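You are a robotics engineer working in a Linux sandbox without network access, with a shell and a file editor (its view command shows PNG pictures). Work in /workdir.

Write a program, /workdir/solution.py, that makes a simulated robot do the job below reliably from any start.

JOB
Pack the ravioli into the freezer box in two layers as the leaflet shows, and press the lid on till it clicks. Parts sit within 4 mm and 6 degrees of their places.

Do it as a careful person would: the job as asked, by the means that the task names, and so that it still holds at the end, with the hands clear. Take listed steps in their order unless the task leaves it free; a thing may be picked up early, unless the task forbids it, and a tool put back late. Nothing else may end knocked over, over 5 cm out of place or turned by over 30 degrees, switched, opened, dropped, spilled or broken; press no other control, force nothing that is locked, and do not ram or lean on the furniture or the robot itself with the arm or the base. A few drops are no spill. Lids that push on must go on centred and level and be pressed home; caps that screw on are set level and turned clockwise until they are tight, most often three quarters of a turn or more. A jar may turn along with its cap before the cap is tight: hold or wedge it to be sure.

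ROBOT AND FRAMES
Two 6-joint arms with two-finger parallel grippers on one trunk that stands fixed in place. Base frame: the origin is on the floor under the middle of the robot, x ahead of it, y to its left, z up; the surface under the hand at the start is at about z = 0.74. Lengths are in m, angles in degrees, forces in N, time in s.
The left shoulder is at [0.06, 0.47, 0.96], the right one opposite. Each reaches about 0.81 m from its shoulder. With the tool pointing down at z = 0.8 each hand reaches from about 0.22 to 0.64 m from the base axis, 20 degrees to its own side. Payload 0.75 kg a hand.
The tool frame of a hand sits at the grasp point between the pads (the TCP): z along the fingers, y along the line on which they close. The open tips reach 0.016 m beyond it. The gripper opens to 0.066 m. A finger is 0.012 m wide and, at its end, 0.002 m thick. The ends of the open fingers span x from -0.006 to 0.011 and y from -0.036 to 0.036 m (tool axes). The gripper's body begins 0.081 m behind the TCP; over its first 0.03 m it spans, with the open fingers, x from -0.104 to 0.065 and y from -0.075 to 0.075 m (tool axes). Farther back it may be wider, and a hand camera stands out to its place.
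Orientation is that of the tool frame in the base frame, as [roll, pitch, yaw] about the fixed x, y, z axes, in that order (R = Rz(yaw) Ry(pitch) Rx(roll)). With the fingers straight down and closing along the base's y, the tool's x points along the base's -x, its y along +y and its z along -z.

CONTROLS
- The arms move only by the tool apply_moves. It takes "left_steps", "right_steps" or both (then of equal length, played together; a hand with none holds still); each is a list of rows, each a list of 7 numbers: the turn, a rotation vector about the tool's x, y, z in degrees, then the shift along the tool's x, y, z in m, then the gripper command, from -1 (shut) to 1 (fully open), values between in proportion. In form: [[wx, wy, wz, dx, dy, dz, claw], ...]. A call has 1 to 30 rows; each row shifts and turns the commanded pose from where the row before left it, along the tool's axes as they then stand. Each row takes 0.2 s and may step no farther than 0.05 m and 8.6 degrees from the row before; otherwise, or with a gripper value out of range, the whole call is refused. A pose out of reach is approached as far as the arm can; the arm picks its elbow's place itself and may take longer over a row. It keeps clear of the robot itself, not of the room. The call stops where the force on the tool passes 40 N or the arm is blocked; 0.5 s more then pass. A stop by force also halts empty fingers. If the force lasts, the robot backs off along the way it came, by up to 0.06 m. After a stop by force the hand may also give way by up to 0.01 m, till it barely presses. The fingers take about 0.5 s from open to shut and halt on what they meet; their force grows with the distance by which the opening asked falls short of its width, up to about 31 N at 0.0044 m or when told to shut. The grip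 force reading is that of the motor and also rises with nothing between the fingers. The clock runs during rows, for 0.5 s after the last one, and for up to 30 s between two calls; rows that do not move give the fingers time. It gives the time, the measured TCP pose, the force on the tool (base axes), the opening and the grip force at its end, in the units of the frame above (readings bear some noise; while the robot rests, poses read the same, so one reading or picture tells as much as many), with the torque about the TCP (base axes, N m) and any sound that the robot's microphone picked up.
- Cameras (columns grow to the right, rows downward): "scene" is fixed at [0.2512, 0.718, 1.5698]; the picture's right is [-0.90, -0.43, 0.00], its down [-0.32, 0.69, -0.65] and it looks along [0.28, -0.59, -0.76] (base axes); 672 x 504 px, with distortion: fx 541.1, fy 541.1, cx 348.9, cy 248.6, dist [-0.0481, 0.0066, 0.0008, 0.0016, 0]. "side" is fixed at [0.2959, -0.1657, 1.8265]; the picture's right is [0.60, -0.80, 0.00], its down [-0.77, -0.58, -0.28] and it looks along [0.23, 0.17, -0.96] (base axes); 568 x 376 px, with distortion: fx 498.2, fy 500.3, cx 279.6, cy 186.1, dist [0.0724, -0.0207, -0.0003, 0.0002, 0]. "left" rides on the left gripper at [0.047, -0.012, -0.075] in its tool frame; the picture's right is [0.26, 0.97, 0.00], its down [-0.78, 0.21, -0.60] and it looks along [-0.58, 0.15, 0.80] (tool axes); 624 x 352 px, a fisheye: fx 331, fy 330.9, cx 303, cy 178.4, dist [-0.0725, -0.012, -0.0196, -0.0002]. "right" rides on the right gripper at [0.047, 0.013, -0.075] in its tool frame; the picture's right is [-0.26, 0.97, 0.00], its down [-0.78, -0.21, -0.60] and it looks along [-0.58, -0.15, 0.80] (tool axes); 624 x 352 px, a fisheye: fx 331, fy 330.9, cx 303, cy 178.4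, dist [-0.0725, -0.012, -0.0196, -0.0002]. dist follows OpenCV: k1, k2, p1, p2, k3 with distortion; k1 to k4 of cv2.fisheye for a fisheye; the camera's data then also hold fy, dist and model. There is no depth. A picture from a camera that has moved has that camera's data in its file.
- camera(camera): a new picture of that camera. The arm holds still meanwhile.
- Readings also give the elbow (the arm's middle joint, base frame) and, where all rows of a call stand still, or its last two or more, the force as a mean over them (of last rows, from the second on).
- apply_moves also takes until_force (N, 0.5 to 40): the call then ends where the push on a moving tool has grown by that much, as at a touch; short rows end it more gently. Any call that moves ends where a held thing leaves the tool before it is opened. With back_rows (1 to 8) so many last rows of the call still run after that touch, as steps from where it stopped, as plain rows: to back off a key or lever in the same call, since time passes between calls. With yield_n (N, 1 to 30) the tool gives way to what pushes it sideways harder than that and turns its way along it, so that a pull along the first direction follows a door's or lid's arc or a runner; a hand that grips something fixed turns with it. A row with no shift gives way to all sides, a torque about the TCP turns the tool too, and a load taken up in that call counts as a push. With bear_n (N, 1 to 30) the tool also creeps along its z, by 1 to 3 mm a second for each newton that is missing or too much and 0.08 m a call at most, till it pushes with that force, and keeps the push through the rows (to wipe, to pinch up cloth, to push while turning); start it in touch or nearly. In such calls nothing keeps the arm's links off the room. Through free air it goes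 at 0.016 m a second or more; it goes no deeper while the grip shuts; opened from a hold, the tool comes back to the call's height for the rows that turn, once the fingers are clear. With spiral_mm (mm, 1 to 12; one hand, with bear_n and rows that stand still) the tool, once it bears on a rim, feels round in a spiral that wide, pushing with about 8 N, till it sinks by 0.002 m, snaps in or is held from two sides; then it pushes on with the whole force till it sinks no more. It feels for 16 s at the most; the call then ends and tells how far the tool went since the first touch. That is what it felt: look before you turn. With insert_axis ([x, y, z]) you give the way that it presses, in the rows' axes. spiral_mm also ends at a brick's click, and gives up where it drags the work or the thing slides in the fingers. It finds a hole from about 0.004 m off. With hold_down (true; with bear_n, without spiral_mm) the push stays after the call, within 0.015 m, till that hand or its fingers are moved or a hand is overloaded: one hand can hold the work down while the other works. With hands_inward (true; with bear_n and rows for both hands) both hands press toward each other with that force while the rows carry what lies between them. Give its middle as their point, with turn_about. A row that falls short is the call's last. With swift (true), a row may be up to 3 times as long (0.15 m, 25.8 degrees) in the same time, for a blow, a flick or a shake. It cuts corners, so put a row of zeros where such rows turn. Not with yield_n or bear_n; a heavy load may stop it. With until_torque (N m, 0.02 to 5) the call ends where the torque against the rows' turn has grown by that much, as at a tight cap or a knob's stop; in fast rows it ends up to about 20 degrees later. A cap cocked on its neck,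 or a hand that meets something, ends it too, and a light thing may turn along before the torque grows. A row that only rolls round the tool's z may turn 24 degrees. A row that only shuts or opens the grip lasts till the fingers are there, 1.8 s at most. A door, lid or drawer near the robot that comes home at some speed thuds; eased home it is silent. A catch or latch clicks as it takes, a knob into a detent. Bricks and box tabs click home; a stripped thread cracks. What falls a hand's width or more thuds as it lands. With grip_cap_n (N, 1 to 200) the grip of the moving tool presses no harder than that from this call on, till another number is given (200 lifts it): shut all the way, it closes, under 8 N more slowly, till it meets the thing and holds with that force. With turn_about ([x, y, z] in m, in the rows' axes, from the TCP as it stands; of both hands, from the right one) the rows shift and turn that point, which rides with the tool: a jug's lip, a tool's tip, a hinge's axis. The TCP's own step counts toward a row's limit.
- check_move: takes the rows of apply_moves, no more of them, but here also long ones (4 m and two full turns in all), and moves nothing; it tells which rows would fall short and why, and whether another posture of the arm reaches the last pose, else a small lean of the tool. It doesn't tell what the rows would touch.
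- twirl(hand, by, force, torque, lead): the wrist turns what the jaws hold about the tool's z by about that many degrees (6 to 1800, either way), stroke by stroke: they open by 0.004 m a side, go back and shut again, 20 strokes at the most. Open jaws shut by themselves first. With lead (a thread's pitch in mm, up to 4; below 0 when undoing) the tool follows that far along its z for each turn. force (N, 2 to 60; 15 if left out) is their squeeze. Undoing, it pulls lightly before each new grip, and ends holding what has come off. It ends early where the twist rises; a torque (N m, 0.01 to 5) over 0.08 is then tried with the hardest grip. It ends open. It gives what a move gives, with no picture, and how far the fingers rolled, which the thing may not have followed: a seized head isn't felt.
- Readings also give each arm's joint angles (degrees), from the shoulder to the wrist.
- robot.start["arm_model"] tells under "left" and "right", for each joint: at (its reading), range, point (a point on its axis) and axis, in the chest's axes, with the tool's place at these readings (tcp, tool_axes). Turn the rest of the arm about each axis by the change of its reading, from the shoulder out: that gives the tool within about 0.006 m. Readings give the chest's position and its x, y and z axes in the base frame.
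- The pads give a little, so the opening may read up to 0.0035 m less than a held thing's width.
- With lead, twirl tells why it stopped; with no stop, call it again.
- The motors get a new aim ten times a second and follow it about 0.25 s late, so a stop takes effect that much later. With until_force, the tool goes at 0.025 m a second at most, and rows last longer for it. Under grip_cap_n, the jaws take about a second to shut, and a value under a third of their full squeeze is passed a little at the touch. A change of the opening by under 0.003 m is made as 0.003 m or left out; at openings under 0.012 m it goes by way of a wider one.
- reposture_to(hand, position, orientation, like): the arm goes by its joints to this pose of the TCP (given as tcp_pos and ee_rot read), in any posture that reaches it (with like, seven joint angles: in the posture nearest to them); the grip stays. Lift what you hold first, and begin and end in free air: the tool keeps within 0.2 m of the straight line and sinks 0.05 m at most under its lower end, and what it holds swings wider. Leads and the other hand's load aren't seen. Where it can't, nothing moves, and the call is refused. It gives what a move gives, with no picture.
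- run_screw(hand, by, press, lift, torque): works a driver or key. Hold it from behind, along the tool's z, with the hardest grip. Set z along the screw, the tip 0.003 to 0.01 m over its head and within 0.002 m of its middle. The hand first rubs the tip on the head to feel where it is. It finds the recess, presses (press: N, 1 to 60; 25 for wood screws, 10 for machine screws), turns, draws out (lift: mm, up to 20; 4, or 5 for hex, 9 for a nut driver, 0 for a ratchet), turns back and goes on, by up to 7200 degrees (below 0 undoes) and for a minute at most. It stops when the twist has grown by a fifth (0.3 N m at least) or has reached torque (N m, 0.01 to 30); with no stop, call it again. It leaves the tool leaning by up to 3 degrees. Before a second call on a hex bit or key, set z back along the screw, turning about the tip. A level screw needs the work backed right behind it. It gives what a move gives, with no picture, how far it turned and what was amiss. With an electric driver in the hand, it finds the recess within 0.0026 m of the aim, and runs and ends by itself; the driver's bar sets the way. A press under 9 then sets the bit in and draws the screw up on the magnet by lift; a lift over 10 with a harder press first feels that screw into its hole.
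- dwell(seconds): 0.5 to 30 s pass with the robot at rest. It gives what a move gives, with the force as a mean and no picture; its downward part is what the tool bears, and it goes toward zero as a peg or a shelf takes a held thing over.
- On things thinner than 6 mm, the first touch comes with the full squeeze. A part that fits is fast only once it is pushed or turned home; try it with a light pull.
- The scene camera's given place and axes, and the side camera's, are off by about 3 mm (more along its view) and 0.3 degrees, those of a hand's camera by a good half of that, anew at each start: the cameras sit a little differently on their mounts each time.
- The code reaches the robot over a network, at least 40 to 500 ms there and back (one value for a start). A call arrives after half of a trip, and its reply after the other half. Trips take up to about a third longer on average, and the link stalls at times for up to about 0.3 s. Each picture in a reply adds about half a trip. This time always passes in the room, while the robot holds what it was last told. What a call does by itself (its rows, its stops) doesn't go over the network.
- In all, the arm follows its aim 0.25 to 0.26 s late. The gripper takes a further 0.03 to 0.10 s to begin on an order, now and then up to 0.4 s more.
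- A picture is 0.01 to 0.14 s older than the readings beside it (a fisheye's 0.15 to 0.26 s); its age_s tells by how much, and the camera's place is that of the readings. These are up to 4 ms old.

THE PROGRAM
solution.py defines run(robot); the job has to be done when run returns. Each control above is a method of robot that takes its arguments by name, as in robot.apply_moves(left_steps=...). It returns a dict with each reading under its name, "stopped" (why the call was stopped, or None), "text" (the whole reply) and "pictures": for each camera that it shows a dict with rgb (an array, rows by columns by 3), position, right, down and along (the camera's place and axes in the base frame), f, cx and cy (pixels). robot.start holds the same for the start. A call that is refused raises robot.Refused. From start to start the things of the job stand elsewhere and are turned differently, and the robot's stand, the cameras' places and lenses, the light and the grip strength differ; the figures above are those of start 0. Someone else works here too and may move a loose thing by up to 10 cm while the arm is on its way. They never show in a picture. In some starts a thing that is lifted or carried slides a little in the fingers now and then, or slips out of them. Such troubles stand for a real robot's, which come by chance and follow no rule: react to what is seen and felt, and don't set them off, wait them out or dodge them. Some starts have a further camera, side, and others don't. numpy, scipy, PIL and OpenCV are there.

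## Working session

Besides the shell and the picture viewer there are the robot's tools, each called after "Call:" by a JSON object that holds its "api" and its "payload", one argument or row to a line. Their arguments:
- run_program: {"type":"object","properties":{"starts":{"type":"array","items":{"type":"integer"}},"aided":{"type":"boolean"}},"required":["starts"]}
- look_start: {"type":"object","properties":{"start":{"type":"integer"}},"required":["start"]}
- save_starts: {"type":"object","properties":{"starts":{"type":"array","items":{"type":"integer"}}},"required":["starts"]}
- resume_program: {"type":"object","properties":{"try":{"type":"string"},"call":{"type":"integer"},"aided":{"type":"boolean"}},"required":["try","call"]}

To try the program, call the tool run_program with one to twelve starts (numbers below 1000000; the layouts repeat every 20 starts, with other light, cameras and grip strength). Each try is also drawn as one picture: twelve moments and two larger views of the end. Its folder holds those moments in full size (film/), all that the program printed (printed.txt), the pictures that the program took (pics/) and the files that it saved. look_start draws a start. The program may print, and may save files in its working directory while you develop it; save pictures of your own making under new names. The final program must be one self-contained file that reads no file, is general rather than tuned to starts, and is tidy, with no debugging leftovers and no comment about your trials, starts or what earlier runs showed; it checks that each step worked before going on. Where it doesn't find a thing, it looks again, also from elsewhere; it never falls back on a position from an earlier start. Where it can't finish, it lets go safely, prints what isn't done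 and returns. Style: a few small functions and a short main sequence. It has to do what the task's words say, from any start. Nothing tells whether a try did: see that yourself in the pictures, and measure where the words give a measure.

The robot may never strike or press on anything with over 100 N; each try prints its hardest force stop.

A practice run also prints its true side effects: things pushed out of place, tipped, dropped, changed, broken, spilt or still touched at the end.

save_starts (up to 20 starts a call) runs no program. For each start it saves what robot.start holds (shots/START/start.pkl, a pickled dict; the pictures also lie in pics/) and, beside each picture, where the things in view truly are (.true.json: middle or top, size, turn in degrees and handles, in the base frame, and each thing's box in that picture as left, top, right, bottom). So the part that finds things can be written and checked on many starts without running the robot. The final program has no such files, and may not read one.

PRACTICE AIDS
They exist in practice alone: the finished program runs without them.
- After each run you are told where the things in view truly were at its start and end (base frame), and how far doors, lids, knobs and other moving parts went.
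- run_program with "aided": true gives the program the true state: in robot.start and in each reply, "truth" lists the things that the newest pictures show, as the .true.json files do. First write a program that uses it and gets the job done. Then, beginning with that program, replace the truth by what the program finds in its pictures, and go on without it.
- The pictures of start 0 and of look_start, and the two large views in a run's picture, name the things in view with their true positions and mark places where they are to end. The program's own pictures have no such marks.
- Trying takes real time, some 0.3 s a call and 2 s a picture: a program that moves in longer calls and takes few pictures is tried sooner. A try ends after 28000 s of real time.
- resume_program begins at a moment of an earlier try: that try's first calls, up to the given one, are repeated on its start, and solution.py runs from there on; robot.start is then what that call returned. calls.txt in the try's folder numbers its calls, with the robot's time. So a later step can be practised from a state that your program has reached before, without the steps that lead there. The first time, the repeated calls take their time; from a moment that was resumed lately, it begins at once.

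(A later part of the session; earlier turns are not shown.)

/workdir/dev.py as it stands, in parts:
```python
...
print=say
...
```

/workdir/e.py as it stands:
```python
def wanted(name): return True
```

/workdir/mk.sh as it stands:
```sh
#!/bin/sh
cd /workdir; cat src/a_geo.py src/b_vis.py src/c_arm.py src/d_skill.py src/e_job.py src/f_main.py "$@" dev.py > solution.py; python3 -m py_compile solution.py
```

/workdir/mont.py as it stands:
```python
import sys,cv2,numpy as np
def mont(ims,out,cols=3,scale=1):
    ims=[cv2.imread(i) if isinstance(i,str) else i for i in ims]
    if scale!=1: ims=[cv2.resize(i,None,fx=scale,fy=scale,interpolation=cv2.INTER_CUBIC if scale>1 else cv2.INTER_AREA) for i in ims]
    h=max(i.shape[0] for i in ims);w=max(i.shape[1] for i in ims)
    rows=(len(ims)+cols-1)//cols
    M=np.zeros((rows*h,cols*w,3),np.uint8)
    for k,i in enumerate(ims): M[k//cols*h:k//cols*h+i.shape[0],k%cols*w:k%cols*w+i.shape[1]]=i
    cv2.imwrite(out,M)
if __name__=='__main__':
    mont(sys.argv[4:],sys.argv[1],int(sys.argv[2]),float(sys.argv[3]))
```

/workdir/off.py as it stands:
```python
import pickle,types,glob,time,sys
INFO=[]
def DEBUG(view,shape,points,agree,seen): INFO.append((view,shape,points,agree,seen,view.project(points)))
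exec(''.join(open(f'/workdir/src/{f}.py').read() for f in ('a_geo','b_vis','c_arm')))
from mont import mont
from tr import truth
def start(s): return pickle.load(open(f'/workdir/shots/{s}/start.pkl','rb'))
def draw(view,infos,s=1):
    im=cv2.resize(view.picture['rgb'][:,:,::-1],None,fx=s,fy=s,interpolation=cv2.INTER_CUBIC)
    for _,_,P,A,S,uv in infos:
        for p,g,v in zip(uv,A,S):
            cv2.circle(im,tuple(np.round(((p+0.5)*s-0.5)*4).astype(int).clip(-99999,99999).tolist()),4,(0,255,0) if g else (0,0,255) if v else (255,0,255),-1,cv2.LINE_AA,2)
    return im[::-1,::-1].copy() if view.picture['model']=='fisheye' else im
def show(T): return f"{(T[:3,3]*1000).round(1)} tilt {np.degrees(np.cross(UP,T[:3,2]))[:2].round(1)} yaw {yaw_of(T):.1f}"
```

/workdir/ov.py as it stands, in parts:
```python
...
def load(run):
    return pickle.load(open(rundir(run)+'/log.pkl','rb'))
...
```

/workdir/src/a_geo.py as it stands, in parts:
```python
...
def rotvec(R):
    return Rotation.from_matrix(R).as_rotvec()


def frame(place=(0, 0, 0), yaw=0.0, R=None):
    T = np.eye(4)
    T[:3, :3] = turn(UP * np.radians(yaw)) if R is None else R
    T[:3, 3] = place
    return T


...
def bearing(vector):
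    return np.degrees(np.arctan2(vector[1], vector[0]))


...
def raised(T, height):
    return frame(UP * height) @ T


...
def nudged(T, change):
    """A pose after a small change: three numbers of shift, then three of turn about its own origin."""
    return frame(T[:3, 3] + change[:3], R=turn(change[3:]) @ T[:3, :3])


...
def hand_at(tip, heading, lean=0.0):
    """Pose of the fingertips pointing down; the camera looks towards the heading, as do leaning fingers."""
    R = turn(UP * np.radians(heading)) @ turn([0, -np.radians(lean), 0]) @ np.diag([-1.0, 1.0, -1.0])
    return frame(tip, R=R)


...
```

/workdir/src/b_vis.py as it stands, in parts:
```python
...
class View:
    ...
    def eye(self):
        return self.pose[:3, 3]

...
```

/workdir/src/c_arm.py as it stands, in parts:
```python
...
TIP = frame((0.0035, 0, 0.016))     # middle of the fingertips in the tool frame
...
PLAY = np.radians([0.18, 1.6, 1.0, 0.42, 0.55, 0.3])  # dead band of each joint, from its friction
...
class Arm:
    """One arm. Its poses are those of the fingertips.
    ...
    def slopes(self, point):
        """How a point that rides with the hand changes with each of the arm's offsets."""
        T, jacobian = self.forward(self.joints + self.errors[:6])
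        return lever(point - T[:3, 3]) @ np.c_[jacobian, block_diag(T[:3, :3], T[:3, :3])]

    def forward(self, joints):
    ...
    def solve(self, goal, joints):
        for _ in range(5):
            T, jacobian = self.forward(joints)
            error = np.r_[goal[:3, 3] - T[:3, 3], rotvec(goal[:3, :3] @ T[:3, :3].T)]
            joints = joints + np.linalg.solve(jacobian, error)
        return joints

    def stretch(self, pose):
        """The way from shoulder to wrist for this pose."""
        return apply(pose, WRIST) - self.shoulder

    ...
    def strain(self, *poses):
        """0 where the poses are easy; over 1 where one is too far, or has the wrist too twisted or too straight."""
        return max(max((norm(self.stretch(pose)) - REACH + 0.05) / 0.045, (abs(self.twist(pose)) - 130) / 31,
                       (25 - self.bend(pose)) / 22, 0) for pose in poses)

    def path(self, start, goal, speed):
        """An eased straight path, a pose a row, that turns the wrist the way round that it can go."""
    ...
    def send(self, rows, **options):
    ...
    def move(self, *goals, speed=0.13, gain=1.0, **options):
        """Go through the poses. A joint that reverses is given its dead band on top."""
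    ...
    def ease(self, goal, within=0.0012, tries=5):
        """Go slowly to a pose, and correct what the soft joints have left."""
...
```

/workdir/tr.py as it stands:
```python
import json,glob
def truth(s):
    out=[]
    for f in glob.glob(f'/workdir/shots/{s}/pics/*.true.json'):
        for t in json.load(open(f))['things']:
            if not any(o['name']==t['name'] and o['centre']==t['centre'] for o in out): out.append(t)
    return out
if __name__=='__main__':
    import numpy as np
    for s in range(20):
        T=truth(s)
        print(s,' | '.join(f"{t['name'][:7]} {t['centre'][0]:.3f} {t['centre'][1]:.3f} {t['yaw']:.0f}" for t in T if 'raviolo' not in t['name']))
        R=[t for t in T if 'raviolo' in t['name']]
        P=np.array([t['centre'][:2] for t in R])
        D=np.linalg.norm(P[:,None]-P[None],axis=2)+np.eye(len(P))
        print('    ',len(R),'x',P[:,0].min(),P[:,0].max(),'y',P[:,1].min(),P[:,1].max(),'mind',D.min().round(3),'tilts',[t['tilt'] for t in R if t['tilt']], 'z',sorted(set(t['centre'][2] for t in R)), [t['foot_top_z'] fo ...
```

```bash
cd /workdir && mkdir -p old/src7 && cp src/*.py old/src7/ && cat > x1.py <<'EOF'


import pickle
def run(robot):
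    arm=Arm(robot,'right',np.eye(4)); out=[]
    for P in (hand_at((0.50,-0.30,0.87),-5,-17),hand_at((0.61,-0.25,0.87),150,-17),hand_at((0.45,-0.45,0.87),45,-17)):
        arm.move(P); arm.send(np.zeros((2,6)))
        c=arm.joints+arm.slack*PLAY/2; c0=c.copy(); rec=[]
        for d,n in ((1,5),(-1,9),(1,9),(-1,9)):
            for k in range(n):
                new=c+d*PLAY/5; step=inv(arm.forward(c)[0])@arm.forward(new)[0]; c=new
                arm.send([np.r_[np.degrees(rotvec(step[:3,:3])),step[:3,3]]]); q1=arm.joints.copy(); t1=arm.reply['clock']
                arm.send(np.zeros((2,6))); rec.append((c.copy(),q1,arm.joints.copy(),t1,arm.reply['clock']))
        arm.slack=-np.ones(6); out.append(rec)
    pickle.dump(out,open('hyst.pkl','wb'))
EOF
cat src/a_geo.py src/b_vis.py src/c_arm.py x1.py > solution.py
```

```text
(no output)
```

Call:
{"api": "run_program", "payload": {
  "starts": [136,138,134,125],
  "aided": true
}}

```text
start 136: the program ran to its end; ended at 241 s after 199 calls; force stops 0; side effects: none; picture: runs/020_start136/film.png
truly, at the start (base frame, m): freezer box middle [0.48, -0.03, 0.779], turned -105.0 degrees; long divider middle [0.3, 0.0, 0.763], turned -90.0 degrees; short divider middle [0.345, 0.078, 0.763], turned -90.0 degrees; short divider middle [0.345, -0.078, 0.763], turned -90.0 degrees; box shelf middle [0.347, -0.26, 0.765], turned -88.0 degrees; orange raviolo middle [0.428, 0.431, 0.761], turned 75.0 degrees; orange raviolo middle [0.296, 0.244, 0.761], turned 169.0 degrees; orange raviolo middle [0.544, 0.486, 0.749], turned 100.0 degrees; orange raviolo middle [0.55, 0.17, 0.761], turned -29.0 degrees; orange raviolo middle [0.474, 0.324, 0.761], turned -66.0 degrees; orange raviolo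 middle [0.548, 0.32, 0.761], turned -29.0 degrees; green raviolo middle [0.286, 0.314, 0.761], turned -110.0 degrees; pink raviolo middle [0.396, 0.169, 0.761], turned -26.0 degrees; green raviolo middle [0.55, 0.248, 0.761], turned -51.0 degrees; green raviolo middle [0.473, 0.171, 0.761], turned -17.0 degrees; pink raviolo middle [0.326, 0.408, 0.761], turned 125.0 degrees
truly, at the end (base frame, m): freezer box middle [0.48, -0.03, 0.779], turned -105.0 degrees; long divider middle [0.3, 0.0, 0.763], turned -90.0 degrees; short divider middle [0.345, 0.078, 0.763], turned -90.0 degrees; short divider middle [0.345, -0.078, 0.763], turned -90.0 degrees; box shelf middle [0.347, -0.26, 0.765], turned -88.0 degrees; orange raviolo middle [0.428, 0.431, 0.761], turned 75.0 degrees; orange raviolo middle [0.296, 0.244, 0.761], turned 169.0 degrees; orange raviolo middle [0.544, 0.486, 0.749], turned 100.0 degrees; orange raviolo middle [0.55, 0.17, 0.761], turned -29.0 degrees; orange raviolo middle [0.474, 0.324, 0.761], turned -66.0 degrees; orange raviolo middle [0.548, 0.32, 0.761], turned -29.0 degrees; green raviolo middle [0.286, 0.314, 0.761], turned -110.0 degrees; pink raviolo middle [0.396, 0.169, 0.761], turned -26.0 degrees; green raviolo middle [0.55, 0.248, 0.761], turned -51.0 degrees; green raviolo middle [0.473, 0.171, 0.761], turned -17.0 degrees; pink raviolo middle [0.326, 0.408, 0.761], turned 125.0 degrees

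start 138: the program ran to its end; ended at 226 s after 199 calls; force stops 0; side effects: none; picture: runs/020_start138/film.png
truly, at the start (base frame, m): freezer box middle [0.503, 0.071, 0.779], turned -98.0 degrees; long divider middle [0.35, 0.05, 0.763], turned -90.0 degrees; short divider middle [0.395, 0.128, 0.763], turned -90.0 degrees; short divider middle [0.395, -0.028, 0.763], turned -90.0 degrees; box shelf middle [0.397, -0.21, 0.765], turned -88.0 degrees; orange raviolo middle [0.35, 0.443, 0.761], turned 90.0 degrees; orange raviolo middle [0.484, 0.499, 0.757], turned 106.0 degrees; orange raviolo middle [0.594, 0.542, 0.749], turned 7.0 degrees; orange raviolo middle [0.566, 0.228, 0.761], turned -178.0 degrees; orange raviolo middle [0.301, 0.314, 0.756], turned 78.0 degrees; orange raviolo middle [0.673, 0.506, 0.749], turned -163.0 degrees; green raviolo middle [0.521, 0.314, 0.761], turned 112.0 degrees; pink raviolo middle [0.494, 0.22, 0.761], turned -166.0 degrees; green raviolo middle [0.62, 0.309, 0.761], turned 126.0 degrees; green raviolo middle [0.346, 0.201, 0.761], turned 0.0 degrees; pink raviolo middle [0.418, 0.478, 0.761], turned -4.0 degrees
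truly, at the end (base frame, m): freezer box middle [0.503, 0.071, 0.779], turned -98.0 degrees; long divider middle [0.35, 0.05, 0.763], turned -90.0 degrees; short divider middle [0.395, 0.128, 0.763], turned -90.0 degrees; short divider middle [0.395, -0.028, 0.763], turned -90.0 degrees; box shelf middle [0.397, -0.21, 0.765], turned -88.0 degrees; orange raviolo middle [0.35, 0.443, 0.761], turned 90.0 degrees; orange raviolo middle [0.484, 0.499, 0.757], turned 106.0 degrees; orange raviolo middle [0.594, 0.542, 0.749], turned 7.0 degrees; orange raviolo middle [0.566, 0.228, 0.761], turned -178.0 degrees; orange raviolo middle [0.301, 0.314, 0.756], turned 78.0 degrees; orange raviolo middle [0.673, 0.506, 0.749], turned -163.0 degrees; green raviolo middle [0.521, 0.314, 0.761], turned 112.0 degrees; pink raviolo middle [0.494, 0.22, 0.761], turned -166.0 degrees; green raviolo middle [0.62, 0.309, 0.761], turned 126.0 degrees; green raviolo middle [0.346, 0.201, 0.761], turned 0.0 degrees; pink raviolo middle [0.418, 0.478, 0.761], turned -4.0 degrees

start 134: the program ran to its end; ended at 189 s after 199 calls; force stops 0; side effects: none; picture: runs/020_start134/film.png
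truly, at the start (base frame, m): freezer box middle [0.475, -0.1, 0.779], turned -90.0 degrees; long divider middle [0.3, -0.1, 0.763], turned -90.0 degrees; short divider middle [0.345, -0.022, 0.763], turned -90.0 degrees; short divider middle [0.345, -0.178, 0.763], turned -90.0 degrees; box shelf middle [0.347, -0.36, 0.765], turned -88.0 degrees; orange raviolo middle [0.292, 0.297, 0.761], turned 22.0 degrees; orange raviolo middle [0.39, 0.329, 0.761], turned -45.0 degrees; orange raviolo middle [0.54, 0.398, 0.749], turned 50.0 degrees; orange raviolo middle [0.55, 0.07, 0.761], turned -29.0 degrees; orange raviolo middle [0.472, 0.239, 0.761], turned 122.0 degrees; orange raviolo middle [0.649, 0.22, 0.749], turned -74.0 degrees; green raviolo middle [0.419, 0.156, 0.761], turned 58.0 degrees; pink raviolo middle [0.415, 0.05, 0.761], turned -9.0 degrees; green raviolo middle [0.55, 0.148, 0.761], turned -51.0 degrees; green raviolo middle [0.303, 0.086, 0.761], turned -54.0 degrees; pink raviolo middle [0.281, 0.181, 0.761], turned -50.0 degrees
truly, at the end (base frame, m): freezer box middle [0.475, -0.1, 0.779], turned -90.0 degrees; long divider middle [0.3, -0.1, 0.763], turned -90.0 degrees; short divider middle [0.345, -0.022, 0.763], turned -90.0 degrees; short divider middle [0.345, -0.178, 0.763], turned -90.0 degrees; box shelf middle [0.347, -0.36, 0.765], turned -88.0 degrees; orange raviolo middle [0.292, 0.297, 0.761], turned 22.0 degrees; orange raviolo middle [0.39, 0.329, 0.761], turned -45.0 degrees; orange raviolo middle [0.54, 0.398, 0.749], turned 50.0 degrees; orange raviolo middle [0.55, 0.07, 0.761], turned -29.0 degrees; orange raviolo middle [0.472, 0.239, 0.761], turned 122.0 degrees; orange raviolo middle [0.649, 0.22, 0.749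], turned -74.0 degrees; green raviolo middle [0.419, 0.156, 0.761], turned 58.0 degrees; pink raviolo middle [0.415, 0.05, 0.761], turned -9.0 degrees; green raviolo middle [0.55, 0.148, 0.761], turned -51.0 degrees; green raviolo middle [0.303, 0.086, 0.761], turned -54.0 degrees; pink raviolo middle [0.281, 0.181, 0.761], turned -50.0 degrees

start 125: the program ran to its end; ended at 191 s after 199 calls; force stops 0; side effects: none; picture: runs/020_start125/film.png
truly, at the start (base frame, m): freezer box middle [0.459, -0.087, 0.779], turned 78.0 degrees; long divider middle [0.3, -0.05, 0.763], turned -90.0 degrees; short divider middle [0.345, 0.028, 0.763], turned -90.0 degrees; short divider middle [0.345, -0.128, 0.763], turned -90.0 degrees; box shelf middle [0.347, -0.31, 0.765], turned -88.0 degrees; orange raviolo middle [0.283, 0.308, 0.761], turned 160.0 degrees; orange raviolo middle [0.392, 0.311, 0.761], turned 13.0 degrees; orange raviolo middle [0.56, 0.423, 0.749], turned 121.0 degrees; orange raviolo middle [0.557, 0.093, 0.761], turned 72.0 degrees; orange raviolo middle [0.474, 0.274, 0.761], turned -66.0 degrees; orange raviolo middle [0.632, 0.221, 0.749], turned 7.0 degrees; green raviolo middle [0.315, 0.22, 0.761], turned -135.0 degrees; pink raviolo middle [0.396, 0.119, 0.761], turned -26.0 degrees; green raviolo middle [0.55, 0.198, 0.761], turned -51.0 degrees; green raviolo middle [0.285, 0.104, 0.761], turned -23.0 degrees; pink raviolo middle [0.462, 0.385, 0.761], turned 143.0 degrees
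truly, at the end (base frame, m): freezer box middle [0.459, -0.087, 0.779], turned 78.0 degrees; long divider middle [0.3, -0.05, 0.763], turned -90.0 degrees; short divider middle [0.345, 0.028, 0.763], turned -90.0 degrees; short divider middle [0.345, -0.128, 0.763], turned -90.0 degrees; box shelf middle [0.347, -0.31, 0.765], turned -88.0 degrees; orange raviolo middle [0.283, 0.308, 0.761], turned 160.0 degrees; orange raviolo middle [0.392, 0.311, 0.761], turned 13.0 degrees; orange raviolo middle [0.56, 0.423, 0.749], turned 121.0 degrees; orange raviolo middle [0.557, 0.093, 0.761], turned 72.0 degrees; orange raviolo middle [0.474, 0.274, 0.761], turned -66.0 degrees; orange raviolo middle [0.632, 0.221, 0.749], turned 7.0 degrees; green raviolo middle [0.315, 0.22, 0.761], turned -135.0 degrees; pink raviolo middle [0.396, 0.119, 0.761], turned -26.0 degrees; green raviolo middle [0.55, 0.198, 0.761], turned -51.0 degrees; green raviolo middle [0.285, 0.104, 0.761], turned -23.0 degrees; pink raviolo middle [0.462, 0.385, 0.761], turned 143.0 degrees
```

```bash
cd /workdir && ./mk.sh e.py && cat > t37.py <<'EOF'
import pickle,glob,numpy as np,cv2
np.set_printoptions(suppress=True,linewidth=220,precision=2)
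PLAY=np.array([0.18,1.6,1.0,0.42,0.55,0.3])
ims=[]
for d in sorted(glob.glob('runs/020*')):
    out=pickle.load(open(d+'/hyst.pkl','rb')); row=[]
    for j in range(6):
        im=np.full((260,310,3),255,np.uint8)
        for rec,col in zip(out,((0,0,200),(0,150,0),(200,0,0))):
            c,q1,q2=[np.degrees(np.array([r[k] for r in rec]))[:,j] for k in range(3)]
            x=(c-c[4])/PLAY[j]; 
            for q,th in ((q2,2),(q1,1)):
                y=(q-q2[4])/PLAY[j]
                pts=np.c_[285+x*140,40-y*140].astype(np.int32); cv2.polylines(im,[pts],False,col,th,cv2.LINE_AA)
        cv2.putText(im,f'{d[-3:]} j{j}',(4,16),0,0.5,(0,0,0),1); cv2.rectangle(im,(0,0),(309,259),(150,150,150)); row.append(im)
    ims.append(np.hstack(row))
    for rec in out:
        c,q1,q2=[np.degrees(np.array([r[k] for r in rec])) for k in range(3)]
        lag=c-q2
        print(d[-3:],'band',(lag[22]-(lag[13]+lag[31])/2)/PLAY,'creep rms',np.sqrt(((q2-q1)**2).mean(0)),'dt',round(rec[3][4]-rec[3][3],2))
cv2.imwrite('v/a.png',np.vstack(ims))
EOF
python3 t37.py
```

```text
125 band [1.66 0.95 0.67 0.57 0.01 0.76] creep rms [0.02 0.07 0.09 0.04 0.07 0.06] dt 1.0
125 band [1.68 1.3  0.43 0.18 0.84 0.41] creep rms [0.02 0.07 0.09 0.06 0.11 0.05] dt 0.9
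125 band [1.81 0.83 0.78 0.32 0.19 0.87] creep rms [0.02 0.07 0.07 0.05 0.06 0.04] dt 1.0
134 band [ 0.78  1.16 -0.24  0.43  0.7  -0.73] creep rms [0.02 0.07 0.08 0.03 0.09 0.03] dt 1.0
134 band [0.7  1.16 0.3  0.99 0.45 0.97] creep rms [0.02 0.06 0.09 0.08 0.09 0.05] dt 1.0
134 band [1.   0.98 0.24 0.53 1.14 1.06] creep rms [0.03 0.05 0.05 0.06 0.06 0.05] dt 1.0
136 band [1.15 1.01 0.47 0.53 0.23 0.68] creep rms [0.02 0.07 0.07 0.04 0.09 0.02] dt 1.2
136 band [1.35 1.1  0.51 0.11 0.46 0.69] creep rms [0.02 0.06 0.1  0.07 0.16 0.06] dt 1.2
136 band [1.16 0.97 0.5  0.18 0.63 0.81] creep rms [0.02 0.08 0.06 0.04 0.07 0.04] dt 1.2
138 band [0.42 1.18 0.23 0.51 0.83 0.09] creep rms [0.03 0.06 0.08 0.04 0.1  0.03] dt 1.2
138 band [ 1.35  0.95  0.61  0.38 -0.15  0.96] creep rms [0.02 0.07 0.11 0.05 0.15 0.06] dt 1.2
138 band [ 1.43  1.21 -0.1   0.75  0.77  1.47] creep rms [0.03 0.07 0.06 0.04 0.1  0.05] dt 1.1
```

View /workdir/v/a.png

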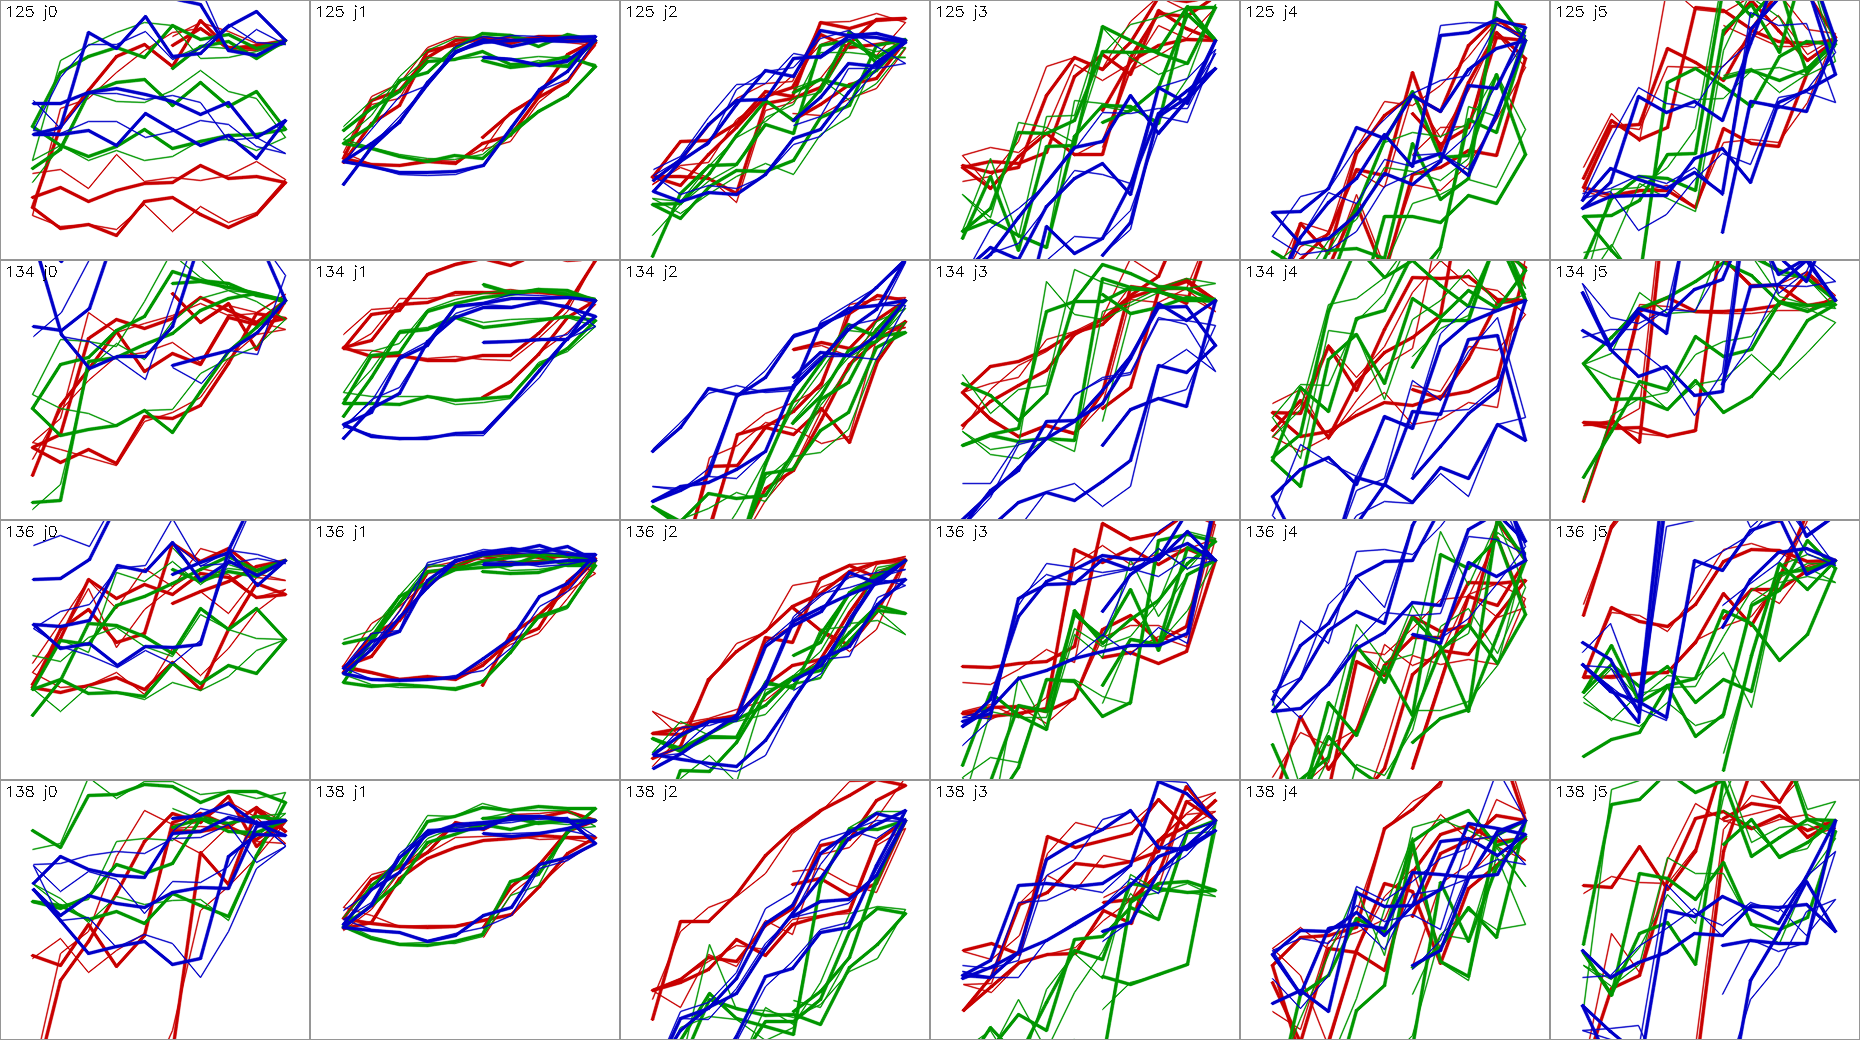

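```bash
cd /workdir && cat > t38.py <<'EOF'
from off import *
import re
class R: start=start(4)
arms={s[0]:Arm(R,s,np.eye(4)) for s in ('left','right')}
num=r'(-?\d+\.?\d*)'
pat=re.compile(r'mv#(\d+) (\w) to \[ *'+num+' +'+num+' +'+num+r' *\] hd '+num+' lean '+num+' roll '+num+r' off \[ *'+num+' +'+num+' +'+num+r' *\] r\[ *'+num+' +'+num+' +'+num)
def ik(a,T):
    b=np.radians(bearing(a.stretch(T))); j=a.joints.copy(); 
    for p in a.path(a.pose,T,0.6): j=a.solve(p@inv(TIP),j)
    return a.solve(T@inv(TIP),j)
rows=[]
for d in sorted(glob.glob('runs/01[89]*')):
    prev=None; hist=[]
    for l in open(d+'/dev.txt'):
        m=pat.search(l)
        if not m or m[2]!='r': continue
        v=np.array(m.groups()[2:],float); n=int(m[1]); a=arms['r']
        G=hand_at(v[:3]/1000,v[3],v[4]); P=nudged(G,np.r_[v[6:9]/1000,np.radians(v[9:12])])
        hist.append((n,G,P,v))
    for k in range(2,len(hist)):
        n,G,P,v=hist[k]
        if hist[k-1][0]==n-1 and (hist[k-1][3][:5]==v[:5]).all() and abs(v[4]+17)<0.1 and v[0]>430 and v[1]<-150:
            J=a.forward(ik(a,G))[1]; Ji=inv(J)
            def dq(A,B):
                A=A@inv(TIP); B=B@inv(TIP); return np.degrees(Ji@np.r_[B[:3,3]-A[:3,3],rotvec(B[:3,:3]@A[:3,:3].T)])
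            first=not (hist[k-2][3][:5]==v[:5]).all()
            req=0.7*dq(hist[k-1][2],G); got=dq(hist[k-1][2],P); before=dq(hist[k-2][2],hist[k-1][1])*(1 if first else 0.7)
            rows.append((int(d[-3:]),first,req,got,before))
pickle.dump(rows,open('v/corr.pkl','wb'))
PL=np.degrees(PLAY)
for first in (True,False):
  print('first correction' if first else 'later')
  for j in range(6):
    S=[(r[2][j],r[3][j],r[4][j]) for r in rows if r[1]==first]; S=np.array(S); s=np.sign(S[:,0]); rev=s!=np.sign(S[:,2]); out=f'j{j} '
    for name,m in (('rev',rev),('same',~rev)):
        for lo,hi in ((0,0.04),(0.04,0.09),(0.09,0.2),(0.2,9)):
            k=m&(abs(S[:,0])>=lo)&(abs(S[:,0])<hi)
            if k.sum()>3: o=(S[k,1]-S[k,0])*s[k]; out+=f'| {name} {lo}: n{k.sum()} {o.mean():+.2f}±{o.std():.2f} '
    print(out)
EOF
python3 t38.py
```

```text
first correction
j0 | rev 0: n24 -0.01±0.05 | rev 0.04: n17 -0.03±0.05 | rev 0.09: n19 -0.07±0.07 | same 0: n25 +0.02±0.07 | same 0.04: n34 -0.00±0.08 | same 0.09: n18 -0.02±0.12 
j1 | rev 0: n15 -0.09±0.07 | rev 0.04: n16 -0.08±0.05 | rev 0.09: n9 -0.07±0.15 | rev 0.2: n8 +0.06±0.19 | same 0: n19 +0.04±0.10 | same 0.04: n18 +0.09±0.12 | same 0.09: n32 +0.10±0.17 | same 0.2: n24 -0.03±0.27 
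j2 | rev 0: n6 +0.02±0.07 | rev 0.04: n12 -0.01±0.19 | rev 0.09: n22 +0.24±0.26 | rev 0.2: n40 +0.36±0.35 | same 0: n10 +0.10±0.22 | same 0.04: n15 +0.16±0.21 | same 0.09: n19 +0.07±0.22 | same 0.2: n17 +0.17±0.48 
j3 | rev 0: n12 +0.05±0.29 | rev 0.04: n12 +0.15±0.19 | rev 0.09: n34 +0.18±0.22 | rev 0.2: n22 +0.18±0.22 | same 0: n21 +0.05±0.22 | same 0.04: n12 +0.18±0.16 | same 0.09: n19 +0.15±0.19 | same 0.2: n9 +0.41±0.31 
j4 | rev 0: n6 +0.02±0.31 | rev 0.04: n12 +0.10±0.25 | rev 0.09: n27 +0.15±0.30 | rev 0.2: n28 +0.31±0.37 | same 0: n10 +0.22±0.19 | same 0.04: n14 +0.03±0.19 | same 0.09: n18 +0.16±0.17 | same 0.2: n26 +0.27±0.34 
j5 | rev 0: n12 +0.08±0.25 | rev 0.04: n14 +0.16±0.30 | rev 0.09: n23 +0.14±0.23 | rev 0.2: n18 +0.20±0.29 | same 0: n17 +0.06±0.19 | same 0.04: n13 +0.03±0.16 | same 0.09: n18 +0.06±0.18 | same 0.2: n26 +0.20±0.41 
later
j0 | rev 0: n21 -0.03±0.05 | rev 0.04: n11 -0.07±0.05 | rev 0.09: n8 -0.04±0.08 | same 0: n32 +0.04±0.08 | same 0.04: n45 +0.01±0.06 | same 0.09: n19 -0.00±0.09 
j1 | rev 0: n15 -0.02±0.07 | rev 0.04: n14 -0.05±0.08 | rev 0.09: n11 -0.10±0.17 | same 0: n28 +0.04±0.08 | same 0.04: n31 -0.01±0.12 | same 0.09: n25 -0.00±0.14 | same 0.2: n10 -0.04±0.18 
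j2 | rev 0: n12 -0.01±0.13 | rev 0.04: n12 -0.01±0.30 | rev 0.09: n21 +0.30±0.26 | rev 0.2: n44 +0.24±0.31 | same 0: n13 +0.02±0.24 | same 0.04: n9 +0.14±0.15 | same 0.09: n15 +0.27±0.34 | same 0.2: n10 +0.23±0.36 
j3 | rev 0: n17 +0.02±0.15 | rev 0.04: n24 +0.02±0.16 | rev 0.09: n32 +0.12±0.18 | rev 0.2: n21 +0.26±0.17 | same 0: n14 +0.11±0.16 | same 0.04: n15 +0.19±0.16 | same 0.09: n11 +0.17±0.28 
j4 | rev 0: n10 -0.04±0.25 | rev 0.04: n14 +0.12±0.24 | rev 0.09: n26 +0.20±0.23 | rev 0.2: n41 +0.31±0.26 | same 0: n8 +0.02±0.31 | same 0.04: n10 +0.18±0.19 | same 0.09: n17 +0.19±0.27 | same 0.2: n10 +0.24±0.30 
j5 | rev 0: n12 +0.04±0.37 | rev 0.04: n14 +0.13±0.22 | rev 0.09: n23 +0.06±0.20 | rev 0.2: n29 +0.16±0.29 | same 0: n12 +0.11±0.16 | same 0.04: n23 +0.15±0.18 | same 0.09: n18 +0.06±0.26 | same 0.2: n5 +0.17±0.24 
```

```bash
cd /workdir && cat > x2.py <<'EOF'


import pickle
P0=PLAY.copy(); P1=np.radians([0.2,1.6,0.7,0.3,0.35,0.25])
class X(Arm):
    upd=0; play=P0
    def move(self,*goals,speed=0.13,gain=1.0,only=False,reps=1,**options):
        rows,start,joints=[],self.pose,self.joints; PLAY=self.play
        aim=self.forward(joints+self.slack*PLAY/2)[0]
        for goal in goals:
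            for pose in self.path(start,goal,speed):
                change=gain*(self.solve(pose@inv(self.fingers),joints+self.errors[:6])-self.errors[:6]-joints)
                if only:
                    J=self.slopes(start[:3,3])[:3,:3]; change=gain*np.r_[np.linalg.solve(J,(goal-start)[:3,3]),0,0,0]
                joints,self.slack=joints+change,np.clip(self.slack+22*change/PLAY,-1,1)
                step=inv(aim)@(aim:=self.forward(joints+self.slack*PLAY/2)[0])
                rows+=[np.r_[np.degrees(rotvec(step[:3,:3])),step[:3,3]]/reps]*reps
                if only: break
            start=goal
        self.send(rows,**options)
        if self.upd: self.slack=np.clip(self.slack-2*(self.joints-joints)/PLAY,-1,1)
V={'now':(0,P0,0.7,False,1),'upd':(1,P0,0.7,False,1),'updP1':(1,P1,0.7,False,1),'updP1g1':(1,P1,1.0,False,1),'updslow':(1,P0,0.7,False,4),'only':(1,P1,0.8,True,1),'onlyslow':(1,P0,0.8,True,4)}
def run(robot):
    arm=X(robot,'right',np.eye(4)); out=[]; rng=np.random.default_rng(int(robot.start['right_tcp_pos'][0]*1e4))
    for k in range(10):
        hd=rng.choice([0,-45,45,135,-135,170]); tip=np.array((rng.uniform(0.46,0.62),rng.uniform(-0.45,-0.22),0.86))
        G=hand_at(tip,hd,-17)
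        if arm.strain(G)>0.9: G=hand_at(tip,135,-17)
        for name,(arm.upd,arm.play,gain,only,reps) in V.items():
            arm.move(raised(G,0.06)@frame(rng.normal(0,0.01,3))); arm.move(raised(G,0.02),speed=0.04); arm.move(G,speed=0.04); E=[]
            def err(): p=arm.pose; return np.r_[(p-G)[:3,3]*1000,np.degrees(rotvec(p[:3,:3]@G[:3,:3].T))]
            for t in range(5):
                E.append(err())
                if norm(E[-1][:3]*(1,1,0.6))<0.8: break
                arm.move(G,gain=gain,only=only and norm(E[-1][3:])<1.0,reps=reps)
            else: E.append(err())
            arm.send(np.zeros((2,6))); out.append((name,np.array(E),err()))
    pickle.dump(out,open('ease.pkl','wb'))
EOF
cat src/a_geo.py src/b_vis.py src/c_arm.py x2.py > solution.py
```

```text
(no output)
```

Call:
{"api": "run_program", "payload": {
  "starts": [136,138,134,125],
  "aided": true
}}

```text
start 136: the program ran to its end; ended at 708 s after 432 calls; force stops 0; side effects: none; picture: runs/021_start136/film.png
truly, at the start (base frame, m): freezer box middle [0.48, -0.03, 0.779], turned -105.0 degrees; long divider middle [0.3, 0.0, 0.763], turned -90.0 degrees; short divider middle [0.345, 0.078, 0.763], turned -90.0 degrees; short divider middle [0.345, -0.078, 0.763], turned -90.0 degrees; box shelf middle [0.347, -0.26, 0.765], turned -88.0 degrees; orange raviolo middle [0.428, 0.431, 0.761], turned 75.0 degrees; orange raviolo middle [0.296, 0.244, 0.761], turned 169.0 degrees; orange raviolo middle [0.544, 0.486, 0.749], turned 100.0 degrees; orange raviolo middle [0.55, 0.17, 0.761], turned -29.0 degrees; orange raviolo middle [0.474, 0.324, 0.761], turned -66.0 degrees; orange raviolo middle [0.548, 0.32, 0.761], turned -29.0 degrees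; green raviolo middle [0.286, 0.314, 0.761], turned -110.0 degrees; pink raviolo middle [0.396, 0.169, 0.761], turned -26.0 degrees; green raviolo middle [0.55, 0.248, 0.761], turned -51.0 degrees; green raviolo middle [0.473, 0.171, 0.761], turned -17.0 degrees; pink raviolo middle [0.326, 0.408, 0.761], turned 125.0 degrees
truly, at the end (base frame, m): freezer box middle [0.48, -0.03, 0.779], turned -105.0 degrees; long divider middle [0.3, 0.0, 0.763], turned -90.0 degrees; short divider middle [0.345, 0.078, 0.763], turned -90.0 degrees; short divider middle [0.345, -0.078, 0.763], turned -90.0 degrees; box shelf middle [0.347, -0.26, 0.765], turned -88.0 degrees; orange raviolo middle [0.428, 0.431, 0.761], turned 75.0 degrees; orange raviolo middle [0.296, 0.244, 0.761], turned 169.0 degrees; orange raviolo middle [0.544, 0.486, 0.749], turned 100.0 degrees; orange raviolo middle [0.55, 0.17, 0.761], turned -29.0 degrees; orange raviolo middle [0.474, 0.324, 0.761], turned -66.0 degrees; orange raviolo middle [0.548, 0.32, 0.761], turned -29.0 degrees; green raviolo middle [0.286, 0.314, 0.761], turned -110.0 degrees; pink raviolo middle [0.396, 0.169, 0.761], turned -26.0 degrees; green raviolo middle [0.55, 0.248, 0.761], turned -51.0 degrees; green raviolo middle [0.473, 0.171, 0.761], turned -17.0 degrees; pink raviolo middle [0.326, 0.408, 0.761], turned 125.0 degrees

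start 138: the program ran to its end; ended at 729 s after 494 calls; force stops 0; side effects: none; picture: runs/021_start138/film.png
truly, at the start (base frame, m): freezer box middle [0.503, 0.071, 0.779], turned -98.0 degrees; long divider middle [0.35, 0.05, 0.763], turned -90.0 degrees; short divider middle [0.395, 0.128, 0.763], turned -90.0 degrees; short divider middle [0.395, -0.028, 0.763], turned -90.0 degrees; box shelf middle [0.397, -0.21, 0.765], turned -88.0 degrees; orange raviolo middle [0.35, 0.443, 0.761], turned 90.0 degrees; orange raviolo middle [0.484, 0.499, 0.757], turned 106.0 degrees; orange raviolo middle [0.594, 0.542, 0.749], turned 7.0 degrees; orange raviolo middle [0.566, 0.228, 0.761], turned -178.0 degrees; orange raviolo middle [0.301, 0.314, 0.756], turned 78.0 degrees; orange raviolo middle [0.673, 0.506, 0.749], turned -163.0 degrees; green raviolo middle [0.521, 0.314, 0.761], turned 112.0 degrees; pink raviolo middle [0.494, 0.22, 0.761], turned -166.0 degrees; green raviolo middle [0.62, 0.309, 0.761], turned 126.0 degrees; green raviolo middle [0.346, 0.201, 0.761], turned 0.0 degrees; pink raviolo middle [0.418, 0.478, 0.761], turned -4.0 degrees
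truly, at the end (base frame, m): freezer box middle [0.503, 0.071, 0.779], turned -98.0 degrees; long divider middle [0.35, 0.05, 0.763], turned -90.0 degrees; short divider middle [0.395, 0.128, 0.763], turned -90.0 degrees; short divider middle [0.395, -0.028, 0.763], turned -90.0 degrees; box shelf middle [0.397, -0.21, 0.765], turned -88.0 degrees; orange raviolo middle [0.35, 0.443, 0.761], turned 90.0 degrees; orange raviolo middle [0.484, 0.499, 0.757], turned 106.0 degrees; orange raviolo middle [0.594, 0.542, 0.749], turned 7.0 degrees; orange raviolo middle [0.566, 0.228, 0.761], turned -178.0 degrees; orange raviolo middle [0.301, 0.314, 0.756], turned 78.0 degrees; orange raviolo middle [0.673, 0.506, 0.749], turned -163.0 degrees; green raviolo middle [0.521, 0.314, 0.761], turned 112.0 degrees; pink raviolo middle [0.494, 0.22, 0.761], turned -166.0 degrees; green raviolo middle [0.62, 0.309, 0.761], turned 126.0 degrees; green raviolo middle [0.346, 0.201, 0.761], turned 0.0 degrees; pink raviolo middle [0.418, 0.478, 0.761], turned -4.0 degrees

start 134: the program ran to its end; ended at 658 s after 518 calls; force stops 0; side effects: none; picture: runs/021_start134/film.png
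truly, at the start (base frame, m): freezer box middle [0.475, -0.1, 0.779], turned -90.0 degrees; long divider middle [0.3, -0.1, 0.763], turned -90.0 degrees; short divider middle [0.345, -0.022, 0.763], turned -90.0 degrees; short divider middle [0.345, -0.178, 0.763], turned -90.0 degrees; box shelf middle [0.347, -0.36, 0.765], turned -88.0 degrees; orange raviolo middle [0.292, 0.297, 0.761], turned 22.0 degrees; orange raviolo middle [0.39, 0.329, 0.761], turned -45.0 degrees; orange raviolo middle [0.54, 0.398, 0.749], turned 50.0 degrees; orange raviolo middle [0.55, 0.07, 0.761], turned -29.0 degrees; orange raviolo middle [0.472, 0.239, 0.761], turned 122.0 degrees; orange raviolo middle [0.649, 0.22, 0.749], turned -74.0 degrees; green raviolo middle [0.419, 0.156, 0.761], turned 58.0 degrees; pink raviolo middle [0.415, 0.05, 0.761], turned -9.0 degrees; green raviolo middle [0.55, 0.148, 0.761], turned -51.0 degrees; green raviolo middle [0.303, 0.086, 0.761], turned -54.0 degrees; pink raviolo middle [0.281, 0.181, 0.761], turned -50.0 degrees
truly, at the end (base frame, m): freezer box middle [0.475, -0.1, 0.779], turned -90.0 degrees; long divider middle [0.3, -0.1, 0.763], turned -90.0 degrees; short divider middle [0.345, -0.022, 0.763], turned -90.0 degrees; short divider middle [0.345, -0.178, 0.763], turned -90.0 degrees; box shelf middle [0.347, -0.36, 0.765], turned -88.0 degrees; orange raviolo middle [0.292, 0.297, 0.761], turned 22.0 degrees; orange raviolo middle [0.39, 0.329, 0.761], turned -45.0 degrees; orange raviolo middle [0.54, 0.398, 0.749], turned 50.0 degrees; orange raviolo middle [0.55, 0.07, 0.761], turned -29.0 degrees; orange raviolo middle [0.472, 0.239, 0.761], turned 122.0 degrees; orange raviolo middle [0.649, 0.22, 0.749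], turned -74.0 degrees; green raviolo middle [0.419, 0.156, 0.761], turned 58.0 degrees; pink raviolo middle [0.415, 0.05, 0.761], turned -9.0 degrees; green raviolo middle [0.55, 0.148, 0.761], turned -51.0 degrees; green raviolo middle [0.303, 0.086, 0.761], turned -54.0 degrees; pink raviolo middle [0.281, 0.181, 0.761], turned -50.0 degrees

start 125: the program ran to its end; ended at 587 s after 433 calls; force stops 0; side effects: none; picture: runs/021_start125/film.png
truly, at the start (base frame, m): freezer box middle [0.459, -0.087, 0.779], turned 78.0 degrees; long divider middle [0.3, -0.05, 0.763], turned -90.0 degrees; short divider middle [0.345, 0.028, 0.763], turned -90.0 degrees; short divider middle [0.345, -0.128, 0.763], turned -90.0 degrees; box shelf middle [0.347, -0.31, 0.765], turned -88.0 degrees; orange raviolo middle [0.283, 0.308, 0.761], turned 160.0 degrees; orange raviolo middle [0.392, 0.311, 0.761], turned 13.0 degrees; orange raviolo middle [0.56, 0.423, 0.749], turned 121.0 degrees; orange raviolo middle [0.557, 0.093, 0.761], turned 72.0 degrees; orange raviolo middle [0.474, 0.274, 0.761], turned -66.0 degrees; orange raviolo middle [0.632, 0.221, 0.749], turned 7.0 degrees; green raviolo middle [0.315, 0.22, 0.761], turned -135.0 degrees; pink raviolo middle [0.396, 0.119, 0.761], turned -26.0 degrees; green raviolo middle [0.55, 0.198, 0.761], turned -51.0 degrees; green raviolo middle [0.285, 0.104, 0.761], turned -23.0 degrees; pink raviolo middle [0.462, 0.385, 0.761], turned 143.0 degrees
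truly, at the end (base frame, m): freezer box middle [0.459, -0.087, 0.779], turned 78.0 degrees; long divider middle [0.3, -0.05, 0.763], turned -90.0 degrees; short divider middle [0.345, 0.028, 0.763], turned -90.0 degrees; short divider middle [0.345, -0.128, 0.763], turned -90.0 degrees; box shelf middle [0.347, -0.31, 0.765], turned -88.0 degrees; orange raviolo middle [0.283, 0.308, 0.761], turned 160.0 degrees; orange raviolo middle [0.392, 0.311, 0.761], turned 13.0 degrees; orange raviolo middle [0.56, 0.423, 0.749], turned 121.0 degrees; orange raviolo middle [0.557, 0.093, 0.761], turned 72.0 degrees; orange raviolo middle [0.474, 0.274, 0.761], turned -66.0 degrees; orange raviolo middle [0.632, 0.221, 0.749], turned 7.0 degrees; green raviolo middle [0.315, 0.22, 0.761], turned -135.0 degrees; pink raviolo middle [0.396, 0.119, 0.761], turned -26.0 degrees; green raviolo middle [0.55, 0.198, 0.761], turned -51.0 degrees; green raviolo middle [0.285, 0.104, 0.761], turned -23.0 degrees; pink raviolo middle [0.462, 0.385, 0.761], turned 143.0 degrees
```

```bash
cd /workdir && ./mk.sh e.py && cat > t39.py <<'EOF'
import pickle,glob,sys,numpy as np
from numpy.linalg import norm
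np.set_printoptions(suppress=True,linewidth=220,precision=2)
R={}
for d in sorted(glob.glob(f'runs/{sys.argv[1]}*')):
    for name,E,F in pickle.load(open(d+'/ease.pkl','rb')): R.setdefault(name,[]).append((E,F))
for name,L in R.items():
    n=np.array([len(E)-1 for E,F in L]); e=np.array([E[-1] for E,F in L]); f=np.array([F for E,F in L]); first=np.array([E[0] for E,F in L])
    allc=np.vstack([E[1:] for E,F in L if len(E)>1])
    rms=lambda a:np.sqrt((a**2).sum(1).mean())
    print(f'{name:9s} tries {n.mean():.1f} hit5 {(n==5).sum():2d} first xy {rms(first[:,:2]):.2f} | corr xy {rms(allc[:,:2]):.2f} max {norm(allc[:,:2],axis=1).max():.1f} z {rms(allc[:,2:3]):.2f} | end xy {rms(e[:,:2]):.2f} max {norm(e[:,:2],axis=1).max():.1f} rot {rms(e[:,3:]):.2f} | settled xy {rms(f[:,:2]):.2f} max {norm(f[:,:2],axis=1).max():.1f} z {rms(f[:,2:3]):.2f} | drift {rms((f-e)[:,:2]):.2f} {rms((f-e)[:,2:3]):.2f}')
EOF
python3 t39.py 021
```

```text
now       tries 2.5 hit5 16 first xy 1.08 | corr xy 1.39 max 2.8 z 1.60 | end xy 1.00 max 2.6 rot 0.29 | settled xy 1.20 max 3.2 z 1.26 | drift 0.41 0.48
upd       tries 2.8 hit5 12 first xy 1.62 | corr xy 1.19 max 3.0 z 1.46 | end xy 0.71 max 1.8 rot 0.27 | settled xy 0.80 max 1.9 z 0.93 | drift 0.30 0.32
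updP1     tries 2.3 hit5 12 first xy 1.32 | corr xy 1.22 max 2.8 z 1.57 | end xy 0.69 max 1.9 rot 0.29 | settled xy 0.69 max 1.8 z 0.73 | drift 0.24 0.40
updP1g1   tries 2.5 hit5 13 first xy 1.19 | corr xy 1.22 max 3.5 z 1.63 | end xy 0.81 max 2.3 rot 0.28 | settled xy 0.85 max 2.2 z 1.14 | drift 0.32 0.50
updslow   tries 3.0 hit5 17 first xy 1.36 | corr xy 1.35 max 3.1 z 1.63 | end xy 0.87 max 2.6 rot 0.32 | settled xy 0.92 max 2.8 z 1.26 | drift 0.29 0.44
only      tries 2.6 hit5 12 first xy 1.54 | corr xy 1.23 max 2.7 z 1.80 | end xy 0.69 max 2.4 rot 0.36 | settled xy 0.74 max 2.5 z 1.09 | drift 0.27 0.33
onlyslow  tries 2.6 hit5 13 first xy 1.31 | corr xy 1.68 max 4.9 z 2.05 | end xy 1.12 max 3.6 rot 0.37 | settled xy 1.11 max 3.6 z 1.05 | drift 0.21 0.35
```

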